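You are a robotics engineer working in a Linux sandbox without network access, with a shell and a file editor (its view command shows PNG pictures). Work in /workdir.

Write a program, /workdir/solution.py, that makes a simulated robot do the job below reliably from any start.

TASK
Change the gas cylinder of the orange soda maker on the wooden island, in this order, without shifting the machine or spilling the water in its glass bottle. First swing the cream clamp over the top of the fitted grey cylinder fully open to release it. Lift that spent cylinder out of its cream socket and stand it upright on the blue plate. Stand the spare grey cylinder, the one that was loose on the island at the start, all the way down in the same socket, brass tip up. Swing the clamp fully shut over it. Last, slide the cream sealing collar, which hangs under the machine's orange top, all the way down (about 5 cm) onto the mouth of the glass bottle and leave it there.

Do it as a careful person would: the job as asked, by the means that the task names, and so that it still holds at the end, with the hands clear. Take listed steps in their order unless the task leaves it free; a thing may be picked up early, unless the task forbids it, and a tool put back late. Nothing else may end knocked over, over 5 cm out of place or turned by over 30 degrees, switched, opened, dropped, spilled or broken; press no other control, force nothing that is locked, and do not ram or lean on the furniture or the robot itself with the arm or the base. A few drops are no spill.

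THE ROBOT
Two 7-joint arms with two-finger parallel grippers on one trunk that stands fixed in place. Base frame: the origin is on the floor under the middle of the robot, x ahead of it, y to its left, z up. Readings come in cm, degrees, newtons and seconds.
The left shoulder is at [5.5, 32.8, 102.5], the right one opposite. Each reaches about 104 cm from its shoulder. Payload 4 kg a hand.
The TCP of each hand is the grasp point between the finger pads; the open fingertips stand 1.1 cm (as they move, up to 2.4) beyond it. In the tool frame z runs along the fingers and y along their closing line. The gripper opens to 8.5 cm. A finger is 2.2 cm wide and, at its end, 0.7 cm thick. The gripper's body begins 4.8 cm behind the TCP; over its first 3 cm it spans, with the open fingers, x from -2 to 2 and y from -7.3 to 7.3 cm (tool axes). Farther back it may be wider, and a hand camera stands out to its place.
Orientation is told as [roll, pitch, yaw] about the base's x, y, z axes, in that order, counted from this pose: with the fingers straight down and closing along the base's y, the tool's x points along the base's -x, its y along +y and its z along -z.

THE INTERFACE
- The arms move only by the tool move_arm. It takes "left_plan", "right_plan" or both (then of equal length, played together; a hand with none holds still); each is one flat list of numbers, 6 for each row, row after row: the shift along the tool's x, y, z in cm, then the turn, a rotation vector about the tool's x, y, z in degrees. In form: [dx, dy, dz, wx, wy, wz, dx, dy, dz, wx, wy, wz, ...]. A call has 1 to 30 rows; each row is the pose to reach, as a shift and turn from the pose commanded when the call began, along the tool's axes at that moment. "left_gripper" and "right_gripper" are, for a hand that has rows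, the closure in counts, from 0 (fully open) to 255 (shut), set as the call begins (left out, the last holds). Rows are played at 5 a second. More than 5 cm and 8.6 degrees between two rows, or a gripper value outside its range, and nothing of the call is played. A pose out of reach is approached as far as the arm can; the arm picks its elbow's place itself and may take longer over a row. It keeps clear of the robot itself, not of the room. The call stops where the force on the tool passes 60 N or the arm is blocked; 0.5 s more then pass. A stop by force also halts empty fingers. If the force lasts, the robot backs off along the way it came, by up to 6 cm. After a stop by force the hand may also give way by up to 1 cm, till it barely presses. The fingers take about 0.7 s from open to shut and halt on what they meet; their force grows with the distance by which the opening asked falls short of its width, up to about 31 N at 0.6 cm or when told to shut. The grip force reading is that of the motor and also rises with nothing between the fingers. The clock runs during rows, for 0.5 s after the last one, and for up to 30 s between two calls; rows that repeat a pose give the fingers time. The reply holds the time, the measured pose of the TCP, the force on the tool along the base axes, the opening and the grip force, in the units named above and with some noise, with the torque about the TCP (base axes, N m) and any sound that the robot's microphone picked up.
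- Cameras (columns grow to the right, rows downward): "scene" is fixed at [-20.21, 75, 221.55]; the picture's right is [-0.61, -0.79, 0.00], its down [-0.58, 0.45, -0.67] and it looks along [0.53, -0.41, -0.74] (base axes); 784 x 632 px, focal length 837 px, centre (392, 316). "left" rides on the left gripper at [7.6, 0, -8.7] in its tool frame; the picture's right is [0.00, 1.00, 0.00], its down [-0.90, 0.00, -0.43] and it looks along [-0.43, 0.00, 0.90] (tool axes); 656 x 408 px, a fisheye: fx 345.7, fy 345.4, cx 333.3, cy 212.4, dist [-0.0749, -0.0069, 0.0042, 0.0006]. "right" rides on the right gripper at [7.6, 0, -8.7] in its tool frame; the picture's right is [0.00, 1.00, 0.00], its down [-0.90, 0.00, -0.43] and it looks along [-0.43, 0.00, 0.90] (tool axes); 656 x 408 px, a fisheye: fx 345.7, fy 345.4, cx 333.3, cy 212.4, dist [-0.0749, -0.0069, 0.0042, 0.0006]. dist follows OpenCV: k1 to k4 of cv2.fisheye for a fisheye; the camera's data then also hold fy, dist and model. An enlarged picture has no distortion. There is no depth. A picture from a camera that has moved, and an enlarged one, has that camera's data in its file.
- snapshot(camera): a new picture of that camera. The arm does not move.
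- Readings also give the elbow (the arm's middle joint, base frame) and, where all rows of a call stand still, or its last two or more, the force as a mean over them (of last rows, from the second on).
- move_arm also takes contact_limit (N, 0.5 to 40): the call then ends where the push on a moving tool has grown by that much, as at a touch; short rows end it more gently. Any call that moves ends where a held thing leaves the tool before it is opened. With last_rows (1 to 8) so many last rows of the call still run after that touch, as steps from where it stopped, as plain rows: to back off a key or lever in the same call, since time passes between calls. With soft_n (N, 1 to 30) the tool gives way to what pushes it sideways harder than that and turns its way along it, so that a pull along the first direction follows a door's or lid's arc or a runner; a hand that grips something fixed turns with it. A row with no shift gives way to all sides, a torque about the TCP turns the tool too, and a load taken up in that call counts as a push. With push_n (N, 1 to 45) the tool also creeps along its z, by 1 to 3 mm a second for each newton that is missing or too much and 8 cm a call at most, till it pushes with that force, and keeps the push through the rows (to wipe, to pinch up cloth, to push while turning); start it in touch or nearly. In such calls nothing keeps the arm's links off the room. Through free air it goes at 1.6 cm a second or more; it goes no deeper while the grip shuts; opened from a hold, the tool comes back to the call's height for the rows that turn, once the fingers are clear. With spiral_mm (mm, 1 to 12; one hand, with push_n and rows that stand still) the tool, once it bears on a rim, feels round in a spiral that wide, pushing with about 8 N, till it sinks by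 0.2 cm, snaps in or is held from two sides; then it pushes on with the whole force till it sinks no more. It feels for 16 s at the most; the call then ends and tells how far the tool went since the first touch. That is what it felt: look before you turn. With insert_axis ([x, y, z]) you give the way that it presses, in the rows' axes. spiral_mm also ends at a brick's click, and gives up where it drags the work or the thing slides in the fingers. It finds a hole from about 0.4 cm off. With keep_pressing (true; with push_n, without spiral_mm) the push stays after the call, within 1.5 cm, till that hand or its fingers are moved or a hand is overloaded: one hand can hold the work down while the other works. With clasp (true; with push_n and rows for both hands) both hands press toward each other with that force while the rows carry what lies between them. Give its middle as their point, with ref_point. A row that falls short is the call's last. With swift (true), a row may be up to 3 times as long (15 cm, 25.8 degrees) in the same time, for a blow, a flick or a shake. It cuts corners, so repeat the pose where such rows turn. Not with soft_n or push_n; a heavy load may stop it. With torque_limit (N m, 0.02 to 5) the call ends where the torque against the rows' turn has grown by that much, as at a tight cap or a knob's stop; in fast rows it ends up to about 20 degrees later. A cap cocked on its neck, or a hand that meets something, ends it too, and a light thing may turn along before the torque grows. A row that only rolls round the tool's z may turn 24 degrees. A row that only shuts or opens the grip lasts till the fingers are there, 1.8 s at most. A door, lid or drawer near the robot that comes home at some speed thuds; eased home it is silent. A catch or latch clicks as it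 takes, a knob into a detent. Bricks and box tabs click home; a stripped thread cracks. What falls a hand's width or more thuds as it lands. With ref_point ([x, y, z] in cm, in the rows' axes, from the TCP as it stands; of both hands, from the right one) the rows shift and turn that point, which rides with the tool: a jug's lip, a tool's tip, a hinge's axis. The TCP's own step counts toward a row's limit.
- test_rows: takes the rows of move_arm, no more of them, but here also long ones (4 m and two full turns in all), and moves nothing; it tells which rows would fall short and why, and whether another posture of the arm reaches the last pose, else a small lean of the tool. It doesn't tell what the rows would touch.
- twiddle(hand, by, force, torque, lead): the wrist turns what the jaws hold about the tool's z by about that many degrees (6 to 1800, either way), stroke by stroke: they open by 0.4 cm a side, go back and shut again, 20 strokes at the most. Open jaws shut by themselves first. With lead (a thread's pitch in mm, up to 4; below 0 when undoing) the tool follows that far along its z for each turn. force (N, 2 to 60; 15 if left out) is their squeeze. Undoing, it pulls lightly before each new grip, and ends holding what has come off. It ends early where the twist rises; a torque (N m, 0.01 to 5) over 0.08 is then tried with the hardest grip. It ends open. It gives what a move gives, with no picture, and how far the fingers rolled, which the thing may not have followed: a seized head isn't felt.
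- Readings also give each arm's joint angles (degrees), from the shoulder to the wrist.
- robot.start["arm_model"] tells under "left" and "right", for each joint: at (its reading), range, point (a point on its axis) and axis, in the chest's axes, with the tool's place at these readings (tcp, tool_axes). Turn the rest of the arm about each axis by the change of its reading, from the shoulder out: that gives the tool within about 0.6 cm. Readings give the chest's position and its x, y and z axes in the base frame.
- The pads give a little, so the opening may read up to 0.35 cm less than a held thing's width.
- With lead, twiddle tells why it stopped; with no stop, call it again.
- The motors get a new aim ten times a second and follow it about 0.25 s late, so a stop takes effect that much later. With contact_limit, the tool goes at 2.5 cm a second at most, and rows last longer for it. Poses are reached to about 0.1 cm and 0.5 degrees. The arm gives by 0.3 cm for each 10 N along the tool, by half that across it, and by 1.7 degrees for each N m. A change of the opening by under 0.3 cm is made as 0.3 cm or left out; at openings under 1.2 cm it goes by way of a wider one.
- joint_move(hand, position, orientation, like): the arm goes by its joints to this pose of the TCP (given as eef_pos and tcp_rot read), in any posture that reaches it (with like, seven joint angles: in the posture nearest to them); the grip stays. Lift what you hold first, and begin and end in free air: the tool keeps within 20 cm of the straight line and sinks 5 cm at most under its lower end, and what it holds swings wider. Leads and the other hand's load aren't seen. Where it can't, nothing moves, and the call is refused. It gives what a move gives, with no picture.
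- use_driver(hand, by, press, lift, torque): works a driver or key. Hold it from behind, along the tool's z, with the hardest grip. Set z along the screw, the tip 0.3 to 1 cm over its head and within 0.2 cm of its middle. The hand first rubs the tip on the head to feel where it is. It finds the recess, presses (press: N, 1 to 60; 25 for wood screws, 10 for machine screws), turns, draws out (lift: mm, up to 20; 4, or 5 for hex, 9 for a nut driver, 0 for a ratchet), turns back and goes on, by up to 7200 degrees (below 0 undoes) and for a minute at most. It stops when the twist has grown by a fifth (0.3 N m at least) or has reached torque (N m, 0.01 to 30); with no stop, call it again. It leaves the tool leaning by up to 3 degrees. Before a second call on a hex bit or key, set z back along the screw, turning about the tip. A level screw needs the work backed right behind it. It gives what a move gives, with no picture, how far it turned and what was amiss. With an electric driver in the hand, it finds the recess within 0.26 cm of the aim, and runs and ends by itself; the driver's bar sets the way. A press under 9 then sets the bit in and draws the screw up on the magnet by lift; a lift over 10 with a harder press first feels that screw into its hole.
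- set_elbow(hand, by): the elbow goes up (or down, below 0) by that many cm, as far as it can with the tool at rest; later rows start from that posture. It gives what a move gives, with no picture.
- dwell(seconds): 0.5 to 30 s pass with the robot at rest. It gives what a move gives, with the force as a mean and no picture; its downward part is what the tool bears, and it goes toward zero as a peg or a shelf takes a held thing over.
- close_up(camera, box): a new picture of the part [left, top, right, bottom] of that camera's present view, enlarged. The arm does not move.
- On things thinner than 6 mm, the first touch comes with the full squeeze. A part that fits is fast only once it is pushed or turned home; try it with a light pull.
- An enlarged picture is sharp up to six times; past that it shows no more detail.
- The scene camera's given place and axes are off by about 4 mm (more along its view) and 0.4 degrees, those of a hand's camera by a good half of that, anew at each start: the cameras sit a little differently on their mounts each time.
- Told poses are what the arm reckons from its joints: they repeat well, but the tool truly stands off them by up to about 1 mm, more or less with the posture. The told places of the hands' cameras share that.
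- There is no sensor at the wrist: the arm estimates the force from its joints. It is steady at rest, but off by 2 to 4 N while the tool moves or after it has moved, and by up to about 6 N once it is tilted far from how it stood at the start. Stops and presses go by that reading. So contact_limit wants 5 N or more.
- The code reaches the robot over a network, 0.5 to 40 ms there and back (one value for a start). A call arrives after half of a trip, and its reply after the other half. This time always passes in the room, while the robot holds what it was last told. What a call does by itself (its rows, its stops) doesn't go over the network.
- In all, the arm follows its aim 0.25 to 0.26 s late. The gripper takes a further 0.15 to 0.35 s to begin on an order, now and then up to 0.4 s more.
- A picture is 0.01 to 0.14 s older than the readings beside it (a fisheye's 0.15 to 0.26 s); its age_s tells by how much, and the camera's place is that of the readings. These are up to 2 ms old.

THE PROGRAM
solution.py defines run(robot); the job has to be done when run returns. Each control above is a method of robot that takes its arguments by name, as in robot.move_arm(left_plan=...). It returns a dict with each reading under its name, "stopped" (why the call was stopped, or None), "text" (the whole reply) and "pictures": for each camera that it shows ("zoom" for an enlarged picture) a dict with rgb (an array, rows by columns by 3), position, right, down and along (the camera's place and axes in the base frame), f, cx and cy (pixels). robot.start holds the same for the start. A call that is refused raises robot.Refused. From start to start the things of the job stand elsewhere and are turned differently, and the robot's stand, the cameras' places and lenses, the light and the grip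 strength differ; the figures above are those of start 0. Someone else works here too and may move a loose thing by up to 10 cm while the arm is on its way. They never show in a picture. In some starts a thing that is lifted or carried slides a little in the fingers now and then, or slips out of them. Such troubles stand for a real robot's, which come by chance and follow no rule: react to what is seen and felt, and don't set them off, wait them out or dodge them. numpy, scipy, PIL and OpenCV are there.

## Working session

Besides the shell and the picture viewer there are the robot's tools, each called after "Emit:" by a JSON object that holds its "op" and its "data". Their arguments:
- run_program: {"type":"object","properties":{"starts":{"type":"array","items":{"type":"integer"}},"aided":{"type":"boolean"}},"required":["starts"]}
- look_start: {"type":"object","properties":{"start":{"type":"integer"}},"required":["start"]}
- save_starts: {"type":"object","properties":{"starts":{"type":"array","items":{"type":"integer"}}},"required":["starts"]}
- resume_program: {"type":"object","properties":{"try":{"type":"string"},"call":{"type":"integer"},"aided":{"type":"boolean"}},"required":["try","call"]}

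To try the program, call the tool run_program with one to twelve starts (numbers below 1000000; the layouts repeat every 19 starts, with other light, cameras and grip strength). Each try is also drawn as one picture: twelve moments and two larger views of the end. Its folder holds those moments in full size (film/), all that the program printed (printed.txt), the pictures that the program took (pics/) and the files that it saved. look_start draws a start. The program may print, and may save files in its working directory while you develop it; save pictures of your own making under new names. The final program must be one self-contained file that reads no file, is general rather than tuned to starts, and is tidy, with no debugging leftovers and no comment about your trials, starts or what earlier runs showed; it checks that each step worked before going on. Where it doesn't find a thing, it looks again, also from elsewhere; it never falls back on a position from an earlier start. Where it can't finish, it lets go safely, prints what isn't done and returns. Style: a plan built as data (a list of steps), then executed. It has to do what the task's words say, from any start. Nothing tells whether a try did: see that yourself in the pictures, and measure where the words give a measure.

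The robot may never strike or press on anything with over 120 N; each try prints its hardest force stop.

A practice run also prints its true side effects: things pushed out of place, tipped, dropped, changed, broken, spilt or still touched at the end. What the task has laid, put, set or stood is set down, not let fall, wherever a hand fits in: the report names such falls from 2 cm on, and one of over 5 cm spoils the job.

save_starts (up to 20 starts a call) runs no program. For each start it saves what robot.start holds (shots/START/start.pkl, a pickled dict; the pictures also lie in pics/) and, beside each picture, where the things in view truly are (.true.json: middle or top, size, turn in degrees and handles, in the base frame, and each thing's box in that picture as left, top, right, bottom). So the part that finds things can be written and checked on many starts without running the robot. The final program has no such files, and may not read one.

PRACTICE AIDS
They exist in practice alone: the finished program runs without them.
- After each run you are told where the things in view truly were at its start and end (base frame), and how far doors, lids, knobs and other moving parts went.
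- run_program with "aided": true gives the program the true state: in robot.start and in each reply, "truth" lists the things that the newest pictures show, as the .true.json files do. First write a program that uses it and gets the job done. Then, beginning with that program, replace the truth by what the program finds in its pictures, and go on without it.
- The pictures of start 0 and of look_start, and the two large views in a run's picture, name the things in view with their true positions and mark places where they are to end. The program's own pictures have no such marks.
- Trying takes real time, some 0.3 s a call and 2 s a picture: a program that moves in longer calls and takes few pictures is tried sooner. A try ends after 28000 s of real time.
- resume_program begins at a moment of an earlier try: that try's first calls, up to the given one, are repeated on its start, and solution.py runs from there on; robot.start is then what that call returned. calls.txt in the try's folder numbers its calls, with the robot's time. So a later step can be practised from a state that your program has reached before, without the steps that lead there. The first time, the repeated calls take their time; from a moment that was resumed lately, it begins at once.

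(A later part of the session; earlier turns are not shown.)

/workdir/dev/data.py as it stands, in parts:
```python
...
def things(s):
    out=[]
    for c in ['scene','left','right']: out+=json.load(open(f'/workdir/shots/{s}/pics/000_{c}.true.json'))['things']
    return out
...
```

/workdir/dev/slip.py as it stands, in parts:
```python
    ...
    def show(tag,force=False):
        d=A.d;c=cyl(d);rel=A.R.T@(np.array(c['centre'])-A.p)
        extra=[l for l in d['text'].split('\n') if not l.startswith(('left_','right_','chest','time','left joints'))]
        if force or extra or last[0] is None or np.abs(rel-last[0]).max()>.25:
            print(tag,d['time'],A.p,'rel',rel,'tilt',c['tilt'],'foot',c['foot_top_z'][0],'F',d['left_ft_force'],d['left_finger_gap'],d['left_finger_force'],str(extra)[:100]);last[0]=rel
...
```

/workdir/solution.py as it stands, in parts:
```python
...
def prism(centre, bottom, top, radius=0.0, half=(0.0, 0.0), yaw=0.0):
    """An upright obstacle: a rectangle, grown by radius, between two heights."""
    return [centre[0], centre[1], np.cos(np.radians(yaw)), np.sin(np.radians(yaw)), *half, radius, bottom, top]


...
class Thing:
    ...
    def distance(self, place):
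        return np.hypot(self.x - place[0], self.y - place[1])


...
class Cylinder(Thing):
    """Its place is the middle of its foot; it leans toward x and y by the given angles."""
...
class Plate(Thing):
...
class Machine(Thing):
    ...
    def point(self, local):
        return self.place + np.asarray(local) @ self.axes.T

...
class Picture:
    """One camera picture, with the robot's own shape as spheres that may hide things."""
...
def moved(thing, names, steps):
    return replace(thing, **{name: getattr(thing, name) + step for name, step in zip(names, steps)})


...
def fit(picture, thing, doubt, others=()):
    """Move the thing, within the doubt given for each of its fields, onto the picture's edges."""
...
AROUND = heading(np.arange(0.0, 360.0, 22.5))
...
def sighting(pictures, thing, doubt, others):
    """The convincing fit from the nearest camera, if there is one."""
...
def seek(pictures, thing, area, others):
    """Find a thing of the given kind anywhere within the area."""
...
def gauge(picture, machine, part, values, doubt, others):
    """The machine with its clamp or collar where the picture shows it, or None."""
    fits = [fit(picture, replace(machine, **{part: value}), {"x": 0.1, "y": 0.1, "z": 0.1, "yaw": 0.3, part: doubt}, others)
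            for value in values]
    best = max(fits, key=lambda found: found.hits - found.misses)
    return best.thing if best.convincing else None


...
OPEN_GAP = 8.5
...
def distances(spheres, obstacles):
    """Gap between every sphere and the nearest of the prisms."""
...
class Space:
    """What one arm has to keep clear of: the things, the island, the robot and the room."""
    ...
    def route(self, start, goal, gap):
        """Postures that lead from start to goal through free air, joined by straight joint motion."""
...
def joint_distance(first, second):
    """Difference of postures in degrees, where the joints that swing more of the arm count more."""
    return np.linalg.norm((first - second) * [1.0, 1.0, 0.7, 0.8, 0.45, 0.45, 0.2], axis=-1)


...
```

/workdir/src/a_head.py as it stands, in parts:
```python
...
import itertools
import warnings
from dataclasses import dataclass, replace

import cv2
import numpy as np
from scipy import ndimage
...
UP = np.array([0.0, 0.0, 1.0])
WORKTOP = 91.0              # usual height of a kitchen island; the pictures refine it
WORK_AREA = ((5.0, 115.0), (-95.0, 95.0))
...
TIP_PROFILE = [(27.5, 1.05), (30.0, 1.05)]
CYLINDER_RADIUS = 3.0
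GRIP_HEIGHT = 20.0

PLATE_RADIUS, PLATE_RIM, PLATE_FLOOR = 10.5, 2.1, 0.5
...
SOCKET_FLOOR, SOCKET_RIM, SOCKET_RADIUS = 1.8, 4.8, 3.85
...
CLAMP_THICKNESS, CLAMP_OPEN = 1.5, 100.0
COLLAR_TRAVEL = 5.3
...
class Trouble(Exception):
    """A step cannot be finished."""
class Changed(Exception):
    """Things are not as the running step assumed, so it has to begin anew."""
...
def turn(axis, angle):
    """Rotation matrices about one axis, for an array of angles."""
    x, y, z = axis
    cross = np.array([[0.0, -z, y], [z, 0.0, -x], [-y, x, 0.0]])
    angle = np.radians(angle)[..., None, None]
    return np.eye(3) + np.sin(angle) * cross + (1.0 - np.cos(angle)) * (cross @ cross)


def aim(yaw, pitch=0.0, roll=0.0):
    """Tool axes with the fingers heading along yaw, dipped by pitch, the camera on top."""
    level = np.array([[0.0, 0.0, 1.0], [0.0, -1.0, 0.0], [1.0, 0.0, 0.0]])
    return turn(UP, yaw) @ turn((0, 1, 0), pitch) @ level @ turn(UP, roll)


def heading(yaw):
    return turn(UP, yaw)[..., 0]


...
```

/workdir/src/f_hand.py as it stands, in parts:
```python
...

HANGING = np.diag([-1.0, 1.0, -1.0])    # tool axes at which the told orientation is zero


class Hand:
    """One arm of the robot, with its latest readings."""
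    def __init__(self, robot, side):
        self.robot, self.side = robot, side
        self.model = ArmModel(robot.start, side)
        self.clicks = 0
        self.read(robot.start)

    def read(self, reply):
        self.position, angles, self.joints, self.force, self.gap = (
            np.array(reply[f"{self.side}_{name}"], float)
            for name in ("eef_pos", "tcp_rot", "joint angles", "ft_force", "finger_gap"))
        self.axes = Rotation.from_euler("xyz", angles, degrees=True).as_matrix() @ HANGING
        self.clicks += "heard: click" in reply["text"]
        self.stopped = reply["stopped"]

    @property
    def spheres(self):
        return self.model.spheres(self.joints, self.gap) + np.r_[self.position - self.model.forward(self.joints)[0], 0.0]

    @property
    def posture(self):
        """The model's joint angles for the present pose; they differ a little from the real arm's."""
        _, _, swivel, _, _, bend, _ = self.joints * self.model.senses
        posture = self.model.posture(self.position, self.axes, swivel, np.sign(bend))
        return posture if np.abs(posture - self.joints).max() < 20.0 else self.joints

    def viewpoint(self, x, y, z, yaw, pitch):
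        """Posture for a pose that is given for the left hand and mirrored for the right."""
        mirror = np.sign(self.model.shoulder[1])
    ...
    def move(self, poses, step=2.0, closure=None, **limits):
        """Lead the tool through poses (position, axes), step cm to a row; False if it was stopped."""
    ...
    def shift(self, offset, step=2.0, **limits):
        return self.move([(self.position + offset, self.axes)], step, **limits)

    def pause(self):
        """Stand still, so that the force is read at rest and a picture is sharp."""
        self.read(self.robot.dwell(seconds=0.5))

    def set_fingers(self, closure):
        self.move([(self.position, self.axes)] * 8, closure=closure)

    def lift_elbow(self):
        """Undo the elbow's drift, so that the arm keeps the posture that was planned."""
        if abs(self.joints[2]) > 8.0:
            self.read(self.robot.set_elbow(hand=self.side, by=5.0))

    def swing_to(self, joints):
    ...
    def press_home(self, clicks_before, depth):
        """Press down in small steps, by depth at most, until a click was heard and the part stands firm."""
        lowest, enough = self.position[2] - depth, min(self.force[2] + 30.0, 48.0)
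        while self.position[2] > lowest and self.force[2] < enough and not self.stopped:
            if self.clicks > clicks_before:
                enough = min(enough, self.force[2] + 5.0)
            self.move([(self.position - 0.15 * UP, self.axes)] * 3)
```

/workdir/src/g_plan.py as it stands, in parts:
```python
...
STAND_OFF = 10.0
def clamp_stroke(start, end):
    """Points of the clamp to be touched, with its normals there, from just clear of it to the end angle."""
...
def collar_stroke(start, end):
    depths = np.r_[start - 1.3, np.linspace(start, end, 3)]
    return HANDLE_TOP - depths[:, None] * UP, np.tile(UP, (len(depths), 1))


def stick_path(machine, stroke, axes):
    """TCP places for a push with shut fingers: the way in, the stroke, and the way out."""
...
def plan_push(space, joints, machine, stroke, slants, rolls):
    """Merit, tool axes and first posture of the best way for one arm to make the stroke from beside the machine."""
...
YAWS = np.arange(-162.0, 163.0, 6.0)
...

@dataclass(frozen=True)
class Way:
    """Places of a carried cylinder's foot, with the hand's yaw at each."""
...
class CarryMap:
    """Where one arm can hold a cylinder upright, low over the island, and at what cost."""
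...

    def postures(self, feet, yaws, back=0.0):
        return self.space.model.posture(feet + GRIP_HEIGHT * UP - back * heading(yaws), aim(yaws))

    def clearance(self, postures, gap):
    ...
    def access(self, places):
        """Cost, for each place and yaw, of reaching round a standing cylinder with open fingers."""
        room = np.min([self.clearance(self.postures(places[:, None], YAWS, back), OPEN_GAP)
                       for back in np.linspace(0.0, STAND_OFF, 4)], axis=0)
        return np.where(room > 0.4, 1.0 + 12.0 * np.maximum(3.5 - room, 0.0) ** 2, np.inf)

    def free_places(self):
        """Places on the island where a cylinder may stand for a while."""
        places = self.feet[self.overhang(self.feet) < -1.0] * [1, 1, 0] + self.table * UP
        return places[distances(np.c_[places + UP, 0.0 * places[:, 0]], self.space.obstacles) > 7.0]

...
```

View /workdir/v/a.png

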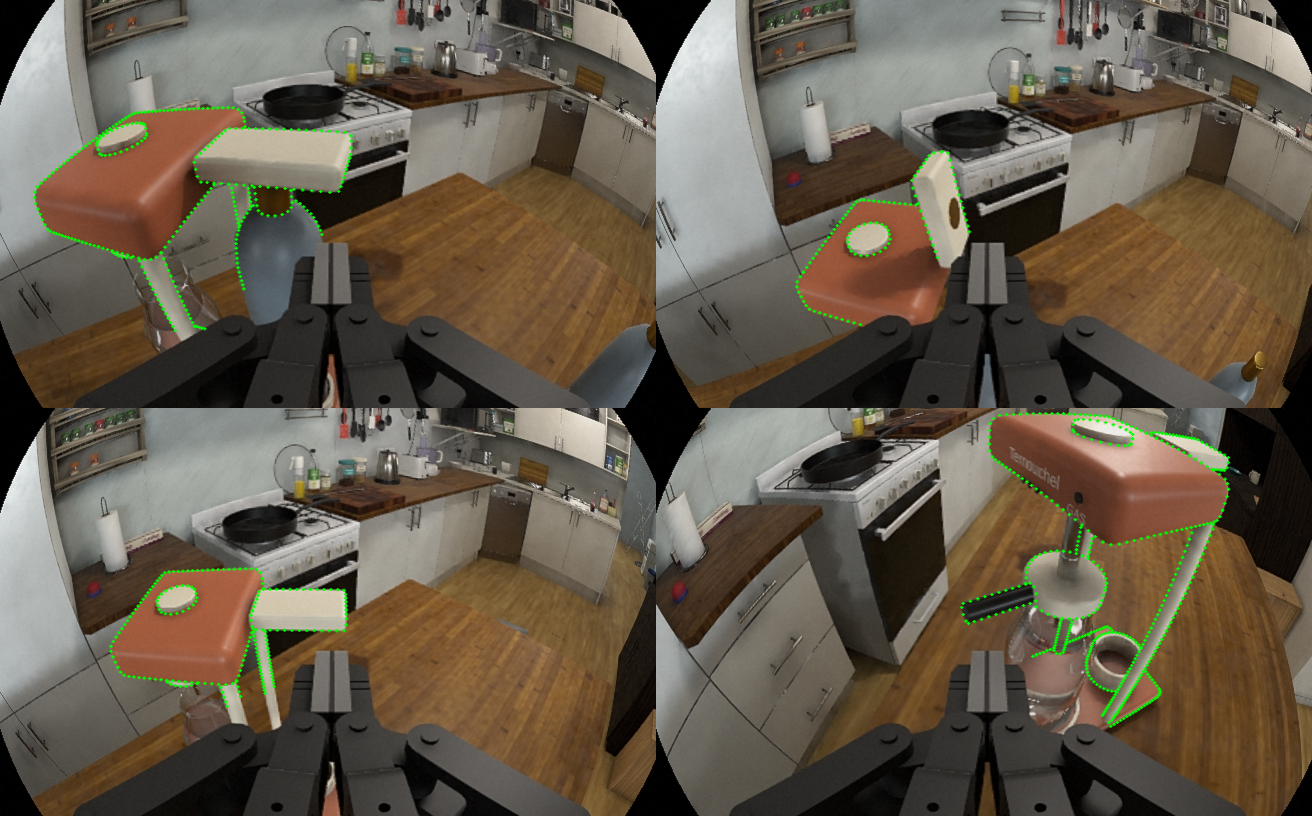

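```bash
cd /workdir; python3 - <<'E'
import re
def sub(f,a,b):
    s=open(f).read();assert s.count(a)==1,(f,a,s.count(a));open(f,'w').write(s.replace(a,b))
sub('src/a_head.py',"CYLINDER_RADIUS = 3.0\nGRIP_HEIGHT = 20.0","CYLINDER_RADIUS, CYLINDER_WEIGHT = 3.0, 12.0\nGRIP_HEIGHT, HIGHEST_GRIP = 19.0, 22.0")
sub('src/f_hand.py',"HANGING = np.diag([-1.0, 1.0, -1.0])    # tool axes at which the told orientation is zero\n",
"HANGING = np.diag([-1.0, 1.0, -1.0])    # tool axes at which the told orientation is zero\nOPEN, SHUT = 0, 255\n")
sub('src/f_hand.py',"        self.clicks = 0\n","        self.clicks = 0\n        self.inserted = 0.0     # how far the fingers have to draw back to be in free air\n")
sub('src/f_hand.py',"    def pause(self):","""    def advance(self, position, axes):
        \"\"\"Feel the way forward to a pose among the things.\"\"\"
        start = self.position
        arrived = self.move([(position, axes)] * 2, 0.5, contact_limit=8.0)
        self.inserted += (self.position - start) @ self.axes[:, 2]
        if not arrived:
            raise Changed(f"the {self.side} hand met something")

    def withdraw(self):
        if self.inserted > 0.0:
            self.shift(-self.inserted * self.axes[:, 2], 1.0)
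        self.inserted = 0.0

    def pause(self):""")
sub('src/f_hand.py',"    @property\n    def posture(self):","""    @property
    def yaw(self):
        return np.degrees(np.arctan2(self.axes[1, 2], self.axes[0, 2]))

    @property
    def posture(self):""")
sub('src/g_plan.py',"""    def postures(self, feet, yaws, back=0.0):
        return self.space.model.posture(feet + GRIP_HEIGHT * UP - back * heading(yaws), aim(yaws))
""","""    def postures(self, feet, yaws, back=0.0):
        return self.space.model.posture(*grasp_pose(feet, yaws, back))
""")
sub('src/g_plan.py',"""@dataclass(frozen=True)
class Way:""","""def grasp_pose(feet, yaws, back=0.0):
    \"\"\"Poses of a level hand round upright cylinders, or drawn back from there.\"\"\"
    return feet + GRIP_HEIGHT * UP - back * heading(yaws), aim(yaws)


@dataclass(frozen=True)
class Way:""")
E
cat > src/h_world.py <<'E'


# ---------------------------------------------------------------- knowing the scene

REST = (44.0, 40.0, 141.0, -10.0, 35.0)     # x, y, z, yaw and pitch of a hand that is out of the way
VIEWPOINTS = [(38.0, 52.0, 141.0, 15.0, 55.0), (52.0, 22.0, 141.0, -20.0, 45.0),
              (62.0, 50.0, 141.0, -25.0, 50.0), (28.0, 58.0, 141.0, 45.0, 50.0)]
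UNSEEN = prism((85.0, 0.0), 0.0, WORKTOP + 35.0, half=(57.0, 150.0))    # where things may be, until all are found
MOVED = 2.0                                 # a thing seen this far from its known place has been moved
CLOSE = 55.0                                # within this distance a hand's camera measures well
TITLES = {"machine": "soda maker", "plate": "blue plate", "spare": "spare cylinder", "spent": "spent cylinder"}


class World:
    """What is known of the things and the arms, and the means to look and to get about."""

    def __init__(self, robot):
        self.robot = robot
        self.hands = [Hand(robot, "left"), Hand(robot, "right")]
        self.things = {}
        self.grip = None                    # the hold on a cylinder, while one is in a hand
        self.socket = None                  # where the fitted cylinder stood, as the hand that took it saw it
        self.island = np.zeros((0, 3))      # points of the island's top on which something has stood
        self.scene_correction = np.zeros(3)

    @property
    def machine(self):
        return self.things["machine"]

    @property
    def surveyed(self):
        return len(self.things) == len(TITLES)

    @property
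    def free_hands(self):
        return [hand for hand in self.hands if not (self.grip and self.grip.hand is hand)]

    def other(self, hand):
        return self.hands[hand is self.hands[0]]

    def others(self, name):
        return [thing for key, thing in self.things.items() if key != name]

    def obstacles(self, without=()):
        """The things as obstacles, leaving out the named things and parts of the machine."""
        return [shape for name, thing in self.things.items() if name not in without for shape in thing.obstacles(without)]

    def note(self, name, thing):
        """Record where a standing thing is."""
        self.things[name] = thing
        footprint = (thing.point([(x, y, 0.0) for x in (-4.7, 18.8) for y in (-7.0, 7.0)]) if name == "machine"
                     else thing.place + (9.0 if name == "plate" else 5.0) * AROUND)
        self.island = np.vstack([self.island, footprint])

    def support(self, name):
        """What a cylinder stands on with its whole foot: "socket", "plate", "island" or None."""
        foot, table = self.things[name].place, self.machine.z
        beside = distances(np.array([[*foot[:2], table + 1.0, CYLINDER_RADIUS]]), self.obstacles((name,)))[0]
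        for title, over, height in (("socket", self.machine.distance(foot) < 1.5, SOCKET_FLOOR),
                                    ("plate", self.things["plate"].distance(foot) < 3.5, PLATE_FLOOR),
                                    ("island", beside > 0.0, 0.0)):
            if over and abs(foot[2] - table - height) < 0.7:
                return title
        return None

    def space(self, hand, without=(), other_at_rest=True):
        other = self.other(hand)
        return Space(hand.model, self.obstacles(without) + [UNSEEN] * (not self.surveyed),
                     other.model.spheres(other.viewpoint(*REST), OPEN_GAP) if other_at_rest else other.spheres)

    def travel(self, hand, goal):
        """Take an empty hand to a posture, looking again on the way wherever it nears a thing."""
        hand.withdraw()
        stops = self.space(hand, other_at_rest=False).route(hand.posture, goal, hand.gap)
        for first, second in zip(stops, stops[1:]):
            for joints in np.linspace(first, second, int(joint_distance(first, second) / 22.0) + 2)[1:]:
                if self.surveyed and distances(hand.model.spheres(joints, hand.gap), self.obstacles()).min() < 12.0:
                    self.look(hand)
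                hand.swing_to(joints)

    def resting(self, hand):
        return joint_distance(hand.joints, hand.viewpoint(*REST)) < 10.0

    def rest(self, hand):
        if not self.resting(hand):
            self.travel(hand, hand.viewpoint(*REST))

    def go_to_work(self, hand, posture, closure):
        self.rest(self.other(hand))
        self.travel(hand, posture)
        hand.set_fingers(closure)

    def picture(self, hand=None):
        """A new picture from a hand's camera, or else from the scene camera."""
        if hand:
            hand.pause()
        camera = hand.side if hand else "scene"
        return Picture(self.robot.snapshot(camera=camera)["pictures"][camera],
                       np.vstack([each.spheres for each in self.hands]), 0.0 if hand else self.scene_correction)

    def find(self, name, pictures, reach=14.0):
        """Fit a known thing where it was, or else seek it nearby."""
        thing, others = self.things[name], self.others(name)
        middle = thing.point((10.2, 0.0, 0.0)) if name == "machine" else thing.place
        return (sighting(pictures, thing, thing.DOUBT, others)
                or seek(pictures, thing, middle[:2, None] + [-reach, reach], others))

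    def look(self, hand, needed=None, own=None):
        """Check the standing things in new pictures; the needed one has to be seen."""
        pictures, changes = [own or self.picture(hand), self.picture()], []
        for name, thing in list(self.things.items()):
            if self.grip and name == self.grip.name:
                continue
            found = self.find(name, pictures)
            if not found and name == needed:
                found = self.find(name, [self.picture(self.other(hand))])
                if not found:
                    self.search(name, thing)
                    raise Changed(f"the {TITLES[name]} had to be sought from elsewhere")
            if found and found.thing.distance(thing.place) > MOVED:
                changes.append(TITLES[name])
                self.note(name, found.thing)
            elif found and found.distance < CLOSE:
                self.things[name] = found.thing
        if changes:
            raise Changed(f"moved: the {' and the '.join(changes)}")

    def search(self, name, kind, pictures=()):
        """Find a thing anywhere on the island, taking the free hands to new viewpoints until it is seen."""
        pictures = list(pictures)
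        for viewpoint in [None] * bool(pictures) + [REST] + VIEWPOINTS:
            if viewpoint:
                for hand in self.free_hands:
                    with suppress(Trouble):
                        self.travel(hand, hand.viewpoint(*viewpoint))
                pictures += [self.picture()] + [self.picture(hand) for hand in self.free_hands]
            found = seek(pictures[-6:], kind, WORK_AREA, self.others(name))
            if found:
                return self.note(name, found.thing)
        raise Trouble(f"the {TITLES[name]} is nowhere to be seen")

    def align_scene_camera(self, picture):
        """Correct the scene camera's place, so that it sees the machine where the hands do."""
        found = fit(picture, self.machine, {"x": 1.5, "y": 1.5, "yaw": 0.5}, self.others("machine"))
        if found.convincing:
            self.scene_correction = self.scene_correction + self.machine.place - found.thing.place
            picture.eye += self.machine.place - found.thing.place
E
cat > src/i_carry.py <<'E'


# ---------------------------------------------------------------- holding a cylinder

@dataclass(frozen=True)
class Hold:
    """How a cylinder lies between the pads of a hand."""
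    hand: Hand
    height: float       # of the pads over its foot
    tilt: float         # about the pads' closing line
    depth: float        # of its axis beyond the TCP
    aside: float        # of its axis along the closing line

    LEAST_HITS = 40
    DOUBT = {"height": 0.4, "tilt": 2.0, "depth": 0.3, "aside": 0.2}

    @property
    def axis(self):
        return turn((0, 1, 0), self.tilt)[:, 0]

    @property
    def foot(self):
        return np.array([0.0, self.aside, self.depth]) - self.height * self.axis

    @property
    def place(self):
        return self.hand.position + self.hand.axes @ self.foot

    @property
    def cylinder(self):
        return Cylinder(*self.place, *np.degrees(np.arcsin((self.hand.axes @ self.axis)[:2])))

    def parts(self):
        return self.cylinder.parts()

    def pose(self, foot, yaw):
        """The tool pose that holds the cylinder upright with its foot at the given place."""
        axes = aim(yaw) @ turn((0, 1, 0), -self.tilt)
        return foot - axes @ self.foot, axes


class Grip:
    """Follows a cylinder from the moment it is gripped, by comparing how it looks with how it looked."""

    def __init__(self, world, hand, name):
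        self.world, self.hand, self.name = world, hand, name
        up, foot = UP @ hand.axes, (world.things[name].place - hand.position) @ hand.axes
        pad = foot - foot[0] / up[0] * up
        self.hold = Hold(hand, -foot[0], -np.degrees(np.arcsin(up[2])), pad[2], 0.0)
        self.seen = self.see(world.picture(hand), self.hold) or self.hold
        self.hold = replace(self.hold, aside=self.seen.aside)
        self.unloaded = hand.force[2]

    @property
    def bearing(self):
        """Whether the hand carries the cylinder's weight."""
        return self.hand.force[2] < self.unloaded - 0.5 * CYLINDER_WEIGHT

    @property
    def sound(self):
        """Whether the cylinder still lies well enough in the hand for exact work."""
        return self.hold.height < HIGHEST_GRIP and abs(self.hold.tilt) < 3.0

    @staticmethod
    def see(picture, hold):
        fits = [fit(picture, hold, Hold.DOUBT)]
        if fits[0].hits <= 3 * fits[0].misses:
            fits += [fit(picture, replace(hold, height=hold.height + slide, tilt=hold.tilt + tilt), Hold.DOUBT)
                     for slide in np.arange(-1.0, 8.0) for tilt in (0.0, -8.0, 8.0)]
        best = max(fits, key=lambda found: found.hits - found.misses)
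        return best.thing if best.convincing else None

    def check(self):
        """Take up any slide or tilt of the cylinder in the hand; returns the hand's picture."""
        picture = self.world.picture(self.hand)
        seen = self.see(picture, self.seen)
        if seen and (abs(seen.height - self.seen.height) > 0.12 or abs(seen.tilt - self.seen.tilt) > 0.6):
            self.hold = moved(self.hold, Hold.DOUBT, [getattr(seen, name) - getattr(self.seen, name) for name in Hold.DOUBT])
            self.seen = seen
        self.world.things[self.name] = self.hold.cylinder
        return picture

    def lead(self, feet, yaws, step, **limits):
        """Take the upright cylinder's foot through the given places; False if the hand was stopped."""
        return self.hand.move([self.hold.pose(foot, yaw) for foot, yaw in zip(feet, yaws)], step, **limits)

    def go(self, foot, step, **limits):
        return self.lead([foot] * 2, [self.hand.yaw] * 2, step, **limits)


# ---------------------------------------------------------------- moving a cylinder

SOCKET_SEARCH = np.vstack([np.zeros(3), 0.38 * heading(np.array([0.0, 180.0, 60.0, 240.0, 120.0, 300.0])),
                           0.7 * heading(np.arange(0.0, 360.0, 30.0))])


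def carry_map(world, hand, without):
    return CarryMap(world.space(hand, without), world.machine, world.island)


def plan_transfer(world, name, goals, without=()):
    """The arm that takes a standing cylinder to one of the goals most easily, and its way; or None."""
    plans, start = [], world.things[name].place
    for hand in world.hands:
        chart = carry_map(world, hand, (name, *without))
        way = chart.way(start, chart.access(start[None]), goals, chart.access(goals))
        plans += [(hand, way)] * bool(way)
    return min(plans, key=lambda plan: plan[1].cost, default=None)


def pick_up(world, name, goals):
    plan = plan_transfer(world, name, goals)
    if not plan:
        raise Trouble(f"no arm has room to carry the {TITLES[name]}")
    hand, yaw = plan[0], plan[1].yaws[0]
    world.go_to_work(hand, hand.model.posture(*grasp_pose(world.things[name].place, yaw, STAND_OFF)), OPEN)
    for back in (5.5, 0.0):
        world.look(hand, name)
        hand.advance(*grasp_pose(world.things[name].place, yaw, back))
    world.look(hand, name)
    if world.socket is None and name == "spent":
        world.socket = world.things[name].place
    hand.set_fingers(SHUT)
    if abs(hand.gap - 2 * CYLINDER_RADIUS) > 0.5:
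        hand.set_fingers(OPEN)
        raise Changed(f"the fingers did not close on the {TITLES[name]}")
    world.grip = Grip(world, hand, name)


def keep_watch(world, needed=None):
    """Make sure that the cylinder hangs in the hand and that the other things stand as known."""
    grip = world.grip
    world.look(grip.hand, needed, grip.check())
    if grip.hand.stopped or not grip.bearing:
        raise Changed(f"the {TITLES[grip.name]} slipped or touched something")


def carry(world, goals):
    """Take the held cylinder, low over the island, to above the best of the goals; returns that goal."""
    grip, hand = world.grip, world.grip.hand
    world.rest(world.other(hand))
    chart = carry_map(world, hand, (grip.name,))
    way = chart.way(grip.hold.place, 1.0 + 2.0 * np.abs(YAWS - hand.yaw) ** 1.5, goals, chart.access(goals))
    if not way:
        raise Trouble(f"there is no free way for the {TITLES[grip.name]}")
    if not grip.bearing:
        grip.go(grip.hold.place + 0.8 * UP, 0.3)
        keep_watch(world)
    grip.go(way.feet[0], 0.5, contact_limit=7.0)
    keep_watch(world)
    effort = np.cumsum(np.linalg.norm(np.diff(np.c_[way.feet, way.yaws / 3.0], axis=0), axis=1))
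    for piece in np.split(np.arange(1, len(way.feet)), np.searchsorted(effort, np.arange(9.0, effort[-1] - 2.0, 9.0))):
        grip.lead(way.feet[piece], way.yaws[piece], 0.9, contact_limit=7.0)
        stopped = hand.stopped
        hand.lift_elbow()
        keep_watch(world)
        if stopped:
            raise Changed(f"the {TITLES[grip.name]} slipped or touched something")
    return goals[np.linalg.norm(goals[:, :2] - way.feet[-1, :2], axis=1).argmin()]


def lower(world, foot):
    """Lower the held cylinder until it touches; True if it then stands as deep as the given place."""
    grip, hand = world.grip, world.grip.hand
    grip.go(foot - 0.7 * UP, 0.2, contact_limit=6.0)
    grip.check()
    if grip.hold.place[2] > foot[2] + 0.7:
        return False
    while grip.bearing and grip.hold.place[2] > foot[2] - 0.7 and not hand.stopped:
        hand.move([(hand.position - 0.1 * UP, hand.axes)] * 3)
    grip.check()
    return not grip.bearing


def let_go(world):
    """Open the fingers round a cylinder that stands, draw back, and see that it does stand."""
    grip, hand = world.grip, world.grip.hand
    if grip.hold.cylinder.lean > 1.5:
        grip.go(grip.hold.place, 0.2, contact_limit=8.0)
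    hand.set_fingers(OPEN)
    world.grip, hand.inserted = None, STAND_OFF
    world.note(grip.name, Cylinder(*grip.hold.place))
    hand.withdraw()
    world.look(hand, grip.name)


def put_aside(world):
    """Stand the held cylinder on the nearest safe place."""
    grip = world.grip
    grip.check()
    if grip.bearing or not world.support(grip.name):
        if not lower(world, carry(world, carry_map(world, grip.hand, (grip.name,)).free_places())):
            raise Changed(f"the {TITLES[grip.name]} does not stand")
    let_go(world)


def fetch(world, name, goals):
    """Bring a cylinder to above one of the goals, gripping it anew if it has slipped; returns that goal."""
    grip = world.grip
    if grip and (grip.name != name or not grip.sound or (not grip.bearing and world.support(name))):
        put_aside(world)
    if not world.grip:
        pick_up(world, name, goals)
    return carry(world, goals)
E
git mv 2>/dev/null; rm src/i_steps.py
cat > src/j_steps.py <<'E'


# ---------------------------------------------------------------- the steps

def survey(world):
    for hand in world.hands:
        if hand.position[2] < WORKTOP + 35.0:
            hand.move([(hand.position + 20.0 * UP, turn((0, 1, 0), -38.0) @ hand.axes)], 3.0)
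    for hand in world.hands:
        world.rest(hand)
    pictures = [world.picture()] + [world.picture(hand) for hand in world.hands]
    world.search("machine", Machine(), pictures)
    world.things["spent"] = world.machine.fitted
    world.align_scene_camera(pictures[0])
    world.search("plate", Plate(), pictures)
    world.search("spare", Cylinder(), pictures)


def reach_for(world, part, stroke, slants, rolls=(0,)):
    """Bring the shut fingers of the better-placed hand up to a part; returns the hand and the stroke's poses."""
    plans = [(*plan_push(world.space(hand, (part,)), hand.posture, world.machine, stroke, slants, rolls), hand)
             for hand in world.hands]
    merit, axes, posture, hand = max(plans, key=lambda plan: plan[0])
    if not np.isfinite(merit):
        raise Trouble(f"no arm has room to push the {part}")
    world.go_to_work(hand, posture, SHUT)
    for index in (1, 3):
        world.look(hand, "machine")
        path = stick_path(world.machine, stroke, axes)
        hand.advance(path[index], axes)
    return hand, [(position, axes) for position in path[4:-3]]


def measure(world, hand, part, values, doubt):
    """Draw the hand back and see where the clamp or the collar now is."""
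    hand.withdraw()
    for viewer in (hand, None, world.other(hand)):
        machine = gauge(world.picture(viewer), world.machine, part, values, doubt, world.others("machine"))
        if machine:
            world.things["machine"] = replace(world.machine, **{part: getattr(machine, part)})
            return
    raise Changed(f"the {part} cannot be seen")


def measure_clamp(world, hand):
    measure(world, hand, "clamp", np.linspace(0.0, CLAMP_OPEN, 5), 8.0)


def open_clamp(world):
    start = world.machine.clamp
    hand, poses = reach_for(world, "clamp", clamp_stroke(start, max(90.0, start + 10.0)), range(-40, 41, 10))
    hand.move(poses, 0.5, contact_limit=40.0)
    measure_clamp(world, hand)


def make_room(world, goals):
    """Stand the spare cylinder elsewhere if it is in the way of the spent one."""
    unhindered, plan = (plan_transfer(world, "spent", goals, without) for without in (("spare",), ()))
    if not unhindered or (plan and plan[1].cost < unhindered[1].cost + 250.0):
        return
    hand, way = unhindered
    chart = carry_map(world, hand, ("spare",))
    swept = np.vstack([hand.model.spheres(chart.postures(way.feet, way.yaws, back), OPEN_GAP)[:, :-1].reshape(-1, 4)
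                       for back in (0.0, STAND_OFF)])
    places = chart.free_places()
    room = np.array([distances(swept, Cylinder(*place).obstacles()).min() for place in places])
    if lower(world, fetch(world, "spare", places[room > min(4.0, room.max() - 0.5)])):
        let_go(world)


def remove_spent(world):
    def on_plate():
        plate = world.things["plate"]
        return np.array([plate.x, plate.y, world.machine.z + PLATE_FLOOR])

    if not world.grip and world.support("spent") == "socket":
        make_room(world, on_plate()[None])
    fetch(world, "spent", on_plate()[None])
    keep_watch(world, "plate")
    world.grip.go(on_plate() + 1.2 * UP, 0.5, contact_limit=7.0)
    if lower(world, on_plate()):
        let_go(world)


def insert_spare(world):
    def in_socket():
        known = world.machine.distance(world.socket) < 1.0
        return np.r_[world.socket[:2] if known else world.machine.place[:2], world.machine.z + SOCKET_FLOOR]

    fetch(world, "spare", in_socket()[None])
    grip, over_rim = world.grip, (SOCKET_RIM - SOCKET_FLOOR + 0.7) * UP
    for offset in SOCKET_SEARCH @ turn(UP, grip.hand.yaw).T:
        grip.go(in_socket() + offset + over_rim, 0.3, contact_limit=7.0)
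        if lower(world, in_socket() + offset):
            return let_go(world)
        grip.hand.shift(0.7 * UP, 0.3)
        keep_watch(world)
    put_aside(world)


def shut_clamp(world):
    hand, poses = reach_for(world, "clamp", clamp_stroke(world.machine.clamp, 5.0), range(-40, 41, 10))
    clicks = hand.clicks
    if hand.move(poses[:-1], 0.5, contact_limit=30.0):
        hand.press_home(clicks, 2.5)
    hand.shift(1.8 * UP, 0.6)
    measure_clamp(world, hand)


def lower_collar(world):
    stroke = collar_stroke(world.machine.collar, COLLAR_TRAVEL - 0.6)
    hand, poses = reach_for(world, "handle", stroke, range(-10, 91, 10), (0, -45, 45, -90, 90))
    clicks = hand.clicks
    hand.shift((poses[-2][0] - hand.position) * UP, 0.4)
    hand.press_home(clicks, 3.0)
    hand.shift(1.8 * UP, 0.6)
    measure(world, hand, "collar", np.linspace(0.0, COLLAR_TRAVEL, 4), 0.6)


def clear_hands(world):
    for hand in world.hands:
        world.rest(hand)
    world.look(world.hands[0])


# ---------------------------------------------------------------- the plan

@dataclass(frozen=True)
class Step:
    title: str
    act: Callable       # makes one attempt
    done: Callable      # judges by what was last seen and felt


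def stands(name, support):
    return lambda world: not world.grip and world.support(name) == support


ATTEMPTS = 10
PLAN = [
    Step("find the soda maker, the plate and the spare cylinder", survey, lambda world: world.surveyed),
    Step("swing the clamp open", open_clamp, lambda world: world.machine.clamp > CLAMP_OPEN - 6.0),
    Step("stand the spent cylinder on the plate", remove_spent, stands("spent", "plate")),
    Step("stand the spare cylinder in the socket", insert_spare, stands("spare", "socket")),
    Step("swing the clamp shut", shut_clamp, lambda world: world.machine.clamp < 2.0),
    Step("slide the collar down onto the bottle", lower_collar, lambda world: world.machine.collar > COLLAR_TRAVEL - 0.4),
    Step("take the hands clear", clear_hands, lambda world: all(map(world.resting, world.hands))),
]


def execute(world, step):
    for _ in range(ATTEMPTS):
        if step.done(world):
            return
        try:
            step.act(world)
        except Changed as change:
            print(f"Trying again to {step.title}: {change}.")
    if not step.done(world):
        raise Trouble(f"{ATTEMPTS} attempts failed")


def give_up(world):
    """Set down what is held and take the hands away from the things."""
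    for step in (Step("set the cylinder down", put_aside, lambda world: not world.grip), PLAN[-1]):
        try:
            execute(world, step)
        except (Trouble, world.robot.Refused) as trouble:
            print(f"Could not {step.title}: {trouble}.")
            return


def run(robot):
    world = World(robot)
    for index, step in enumerate(PLAN):
        try:
            execute(world, step)
        except (Trouble, robot.Refused) as trouble:
            print(f"Stopping: {trouble}.")
            give_up(world)
            print("Not done: " + "; ".join(step.title for step in PLAN[index:]) + ".")
            return
        print(f"Done: {step.title}.")
E
python3 - <<'E'
def sub(f,a,b):
    s=open(f).read();assert s.count(a)==1,(f,a,s.count(a));open(f,'w').write(s.replace(a,b))
sub('/workdir/src/a_head.py',"import warnings\nfrom dataclasses import dataclass, replace\n","import warnings\nfrom contextlib import suppress\nfrom dataclasses import dataclass, replace\nfrom typing import Callable\n")
E
cat > dev/debug.py <<'E'


# ======== development logging
import time as _time, traceback as _tb, sys as _sys
np.set_printoptions(precision=2, suppress=True, linewidth=200)
_LOG = open("log.txt", "w"); _S = {"t": 0.0, "n": 0, "truth": None}
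def _log(*a):
    print(f"[{_S['n']:3d} {_S['t']:6.1f}]", *a, file=_LOG, flush=True)
def _r(t):
    return "(" + " ".join(f"{v:.2f}" for v in t.__dict__.values() if isinstance(v, (int, float, np.floating))) + ")"
def _tr():
    out = []
    for t in _S["truth"] or []:
        n = t["name"]
        if "gas cyl" in n and "bay" not in n: out.append(f"cyl{t['centre']}/{t.get('tilt')}")
        elif "clamp" in n: out.append(f"clamp {t.get('now')}")
        elif "head" in n: out.append(f"collar {t.get('now')}")
        elif "bay" in n: out.append(f"bay{t['top']}")
        elif "plate" in n: out.append(f"plate{t['centre']}")
    return " ".join(out)
class _Robot:
    def __init__(s, robot): s._r = robot; s.start = robot.start; s.Refused = robot.Refused
    def __getattr__(s, name):
        def call(**k):
            _S["n"] += 1
            try: d = getattr(s._r, name)(**k)
            except s.Refused as e: _log(name, "REFUSED", e); raise
            _S["t"] = d.get("time", _S["t"]); _S["truth"] = d.get("truth", _S["truth"])
            if name == "snapshot": _log("  snap", k["camera"], _tr() if k["camera"] != "scene" else ""); return d
            h = k.get("hand") or ("left" if "left_plan" in k else "right" if "right_plan" in k else _S.get("h", "left")); _S["h"] = h
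            extra = [l[:150] for l in d["text"].split("\n") if not l.startswith(("left_", "right_", "chest", "time", "left joints", "right joints"))]
            lim = {a: b for a, b in k.items() if a.endswith(("gripper", "limit"))}
            _log(name, h[0], len(k.get(h + "_plan", [])) // 6 or "", lim or "", d[h + "_eef_pos"], d[h + "_tcp_rot"], "F", d[h + "_ft_force"], "gap", d[h + "_finger_gap"], "q", np.round(d[h + "_joint angles"]).astype(int), extra or "")
            return d
        return call
def _wrap(owner, name, show):
    old = owner[name] if isinstance(owner, dict) else getattr(owner, name)
    def new(*a, **k):
        t = _time.process_time(); res = old(*a, **k); _log("   ", name, show(res, *a, **k), f"{_time.process_time() - t:.1f}s"); return res
    if isinstance(owner, dict): owner[name] = new
    else: setattr(owner, name, new)
def _f(f): return f"{_r(f.thing)} {f.hits}/{f.misses} d{f.distance:.0f}" if f else "None"
_wrap(World, "find", lambda res, w, name, *a: f"{name} {_f(res)}")
_wrap(globals(), "seek", lambda res, p, thing, *a: f"{type(thing).__name__} {_f(res)}")
_wrap(globals(), "gauge", lambda res, *a: _r(res) if res else None)
_wrap(globals(), "plan_push", lambda res, sp, *a: f"{sp.model.shoulder[1]:.0f} merit {res[0]:.2f} z {res[1][:, 2]} q {res[2].round()}")
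_wrap(CarryMap, "way", lambda res, c, *a: f"{c.space.model.shoulder[1]:.0f} " + (f"cost {res.cost:.0f} {res.feet[0]} {res.yaws[0]:.0f} > {res.feet[-1]} {res.yaws[-1]:.0f} room {c.room(res.feet, res.yaws).min():.1f}" if res else "None"))
_wrap(Space, "route", lambda res, *a: len(res))
_wrap(Grip, "check", lambda res, g: f"hold {_r(g.hold)} last {_S.get('see')} foot {g.hold.place} unloaded {g.unloaded}")
_wrap(World, "align_scene_camera", lambda res, w, p: w.scene_correction)
_see = Grip.see
def _see2(p, h):
    res = _see(p, h); _S["see"] = _r(res) if res else None; return res
Grip.see = staticmethod(_see2)
_print = print
def print(*a, **k):
    _print(*a, **k)
    if "file" not in k: _log("PRINT", *a)
_run = run
def run(robot):
    try: _run(_Robot(robot))
    except Exception: _log(_tb.format_exc()); _print(_tb.format_exc()[-600:])
    _print("calls", _S["n"], "t", _S["t"])
E
cat > dev/build.sh <<'E'
cd /workdir/src; cat [a-z]_*.py > /workdir/solution.py
[ "$1" = d ] && cat ../dev/debug.py >> /workdir/solution.py
cd /workdir; python3 -m pyflakes solution.py 2>/dev/null; python3 -c "import ast;ast.parse(open('/workdir/solution.py').read())"; wc -l solution.py
E
sh dev/build.sh d; cd /tmp && python3 -c "
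import sys;sys.path.insert(0,'/workdir');import solution"
```

```text
1574 solution.py
```

Emit:
{"op": "run_program", "data": {"starts": [0], "aided": true}}

```text
start 0: the program ran to its end; ended at 247 s after 230 calls; force stops 0; side effects: soda cylinder is still touched; picture: runs/013_start0/film.png
truly, at the start (base frame, cm): soda maker cylinder clamp middle [83.2, 28.3, 123.7], turned to -0.0 degrees (shut 0.0, open 100.0); soda gas cylinder middle [83.2, 28.6, 107.8], turned 0.0 degrees; side plate middle [40.4, 32.0, 92.1], turned 9.0 degrees; soda gas cylinder middle [75.7, 2.4, 106.0], turned -161.0 degrees; soda maker cylinder bay top [83.2, 28.6, 92.8], turned -180.0 degrees; soda maker sealing head middle [83.2, 41.8, 117.4], slid to 0.06 (shut 0.0, open 5.3)
truly, at the end (base frame, cm): soda maker cylinder clamp middle [83.2, 32.3, 128.7], turned to 100.0 degrees (shut 0.0, open 100.0); soda gas cylinder middle [83.1, 28.5, 107.8], turned 0.0 degrees; side plate middle [40.4, 32.0, 92.1], turned 9.0 degrees; soda gas cylinder middle [75.7, 2.4, 106.0], turned -161.0 degrees; soda maker cylinder bay top [83.2, 28.6, 92.8], turned 180.0 degrees; soda maker sealing head middle [83.2, 41.8, 117.4], slid to 0.04 (shut 0.0, open 5.3); soda maker middle [83.2, 35.5, 107.7], turned 180.0 degrees; soda maker gas button middle [83.2, 39.8, 124.8], slid to -0.0 (shut 0.0, open 0.3); soda carafe middle [83.2, 40.8, 101.9], turned -135.0 degrees
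truly, parts that move: soda maker cylinder clamp turns from 0 (shut) to 100 (open) degrees: -0 at the start, -0 to 100 on the way, 100 at the end; soda maker sealing head slides from 0 (shut) to 53 (open) mm: 0.6 at the start, 0.4 to 0.6 on the way, 0.4 at the end; soda maker gas button slides from 0 (shut) to 3 (open) mm: -0 at the start, -0 to -0 on the way, -0 at the end
Done: find the soda maker, the plate and the spare cylinder.
Done: swing the clamp open.
Trying again to stand the spent cylinder on the plate: the spent cylinder slipped or touched something.
Trying again to stand the spent cylinder on the plate: the spent cylinder slipped or touched something.
Trying again to stand the spent cylinder on the plate: the spent cylinder slipped or touched something.
Trying again to stand the spent cylinder on the plate: the spent cylinder slipped or touched something.
Trying again to stand the spent cylinder on the plate: the spent cylinder slipped or touched something.
Trying again to stand the spent cylinder on the plate: the spent cylinder slipped or touched something.
Trying again to stand the spent cylinder on the plate: the spent cylinder slipped or touched something.
Trying again to stand the spent cylinder on the plate: the spent cylinder slipped or touched something.
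Trying again to stand the spent cylinder on the plate: the spent cylinder slipped or touched something.
Trying again to stand the spent cylinder on the plate: the spent cylinder slipped or touched something.
Stopping: 10 attempts failed.
Trying again to set the cylinder down: the spent cylinder slipped or touched something.
Trying again to set the cylinder down: the spent cylinder slipped or touched something.
Trying again to set the cylinder down: the spent cylinder slipped or touched something.
Trying again to set the cylinder down: the spent cylinder slipped or touched something.
Trying again to set the cylinder down: the spent cylinder slipped or touched something.
Trying again to set the cylinder down: the spent cylinder slipped or touched something.
Trying again to set the cylinder down: the spent cylinder slipped or touched something.
Trying again to set the cylinder down: the spent cylinder slipped or touched something.
Trying again to set the cylinder down: the spent cylinder slipped or touched something.
Trying again to set the cylinder down: the spent cylinder slipped or touched something.
Could not set the cylinder down: 10 attempts failed.
Not done: stand the spent cylinder on the plate; stand the spare cylinder in the socket; swing the clamp shut; slide the collar down onto the bottle; take the hands clear.
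calls 230 t 247.0
```

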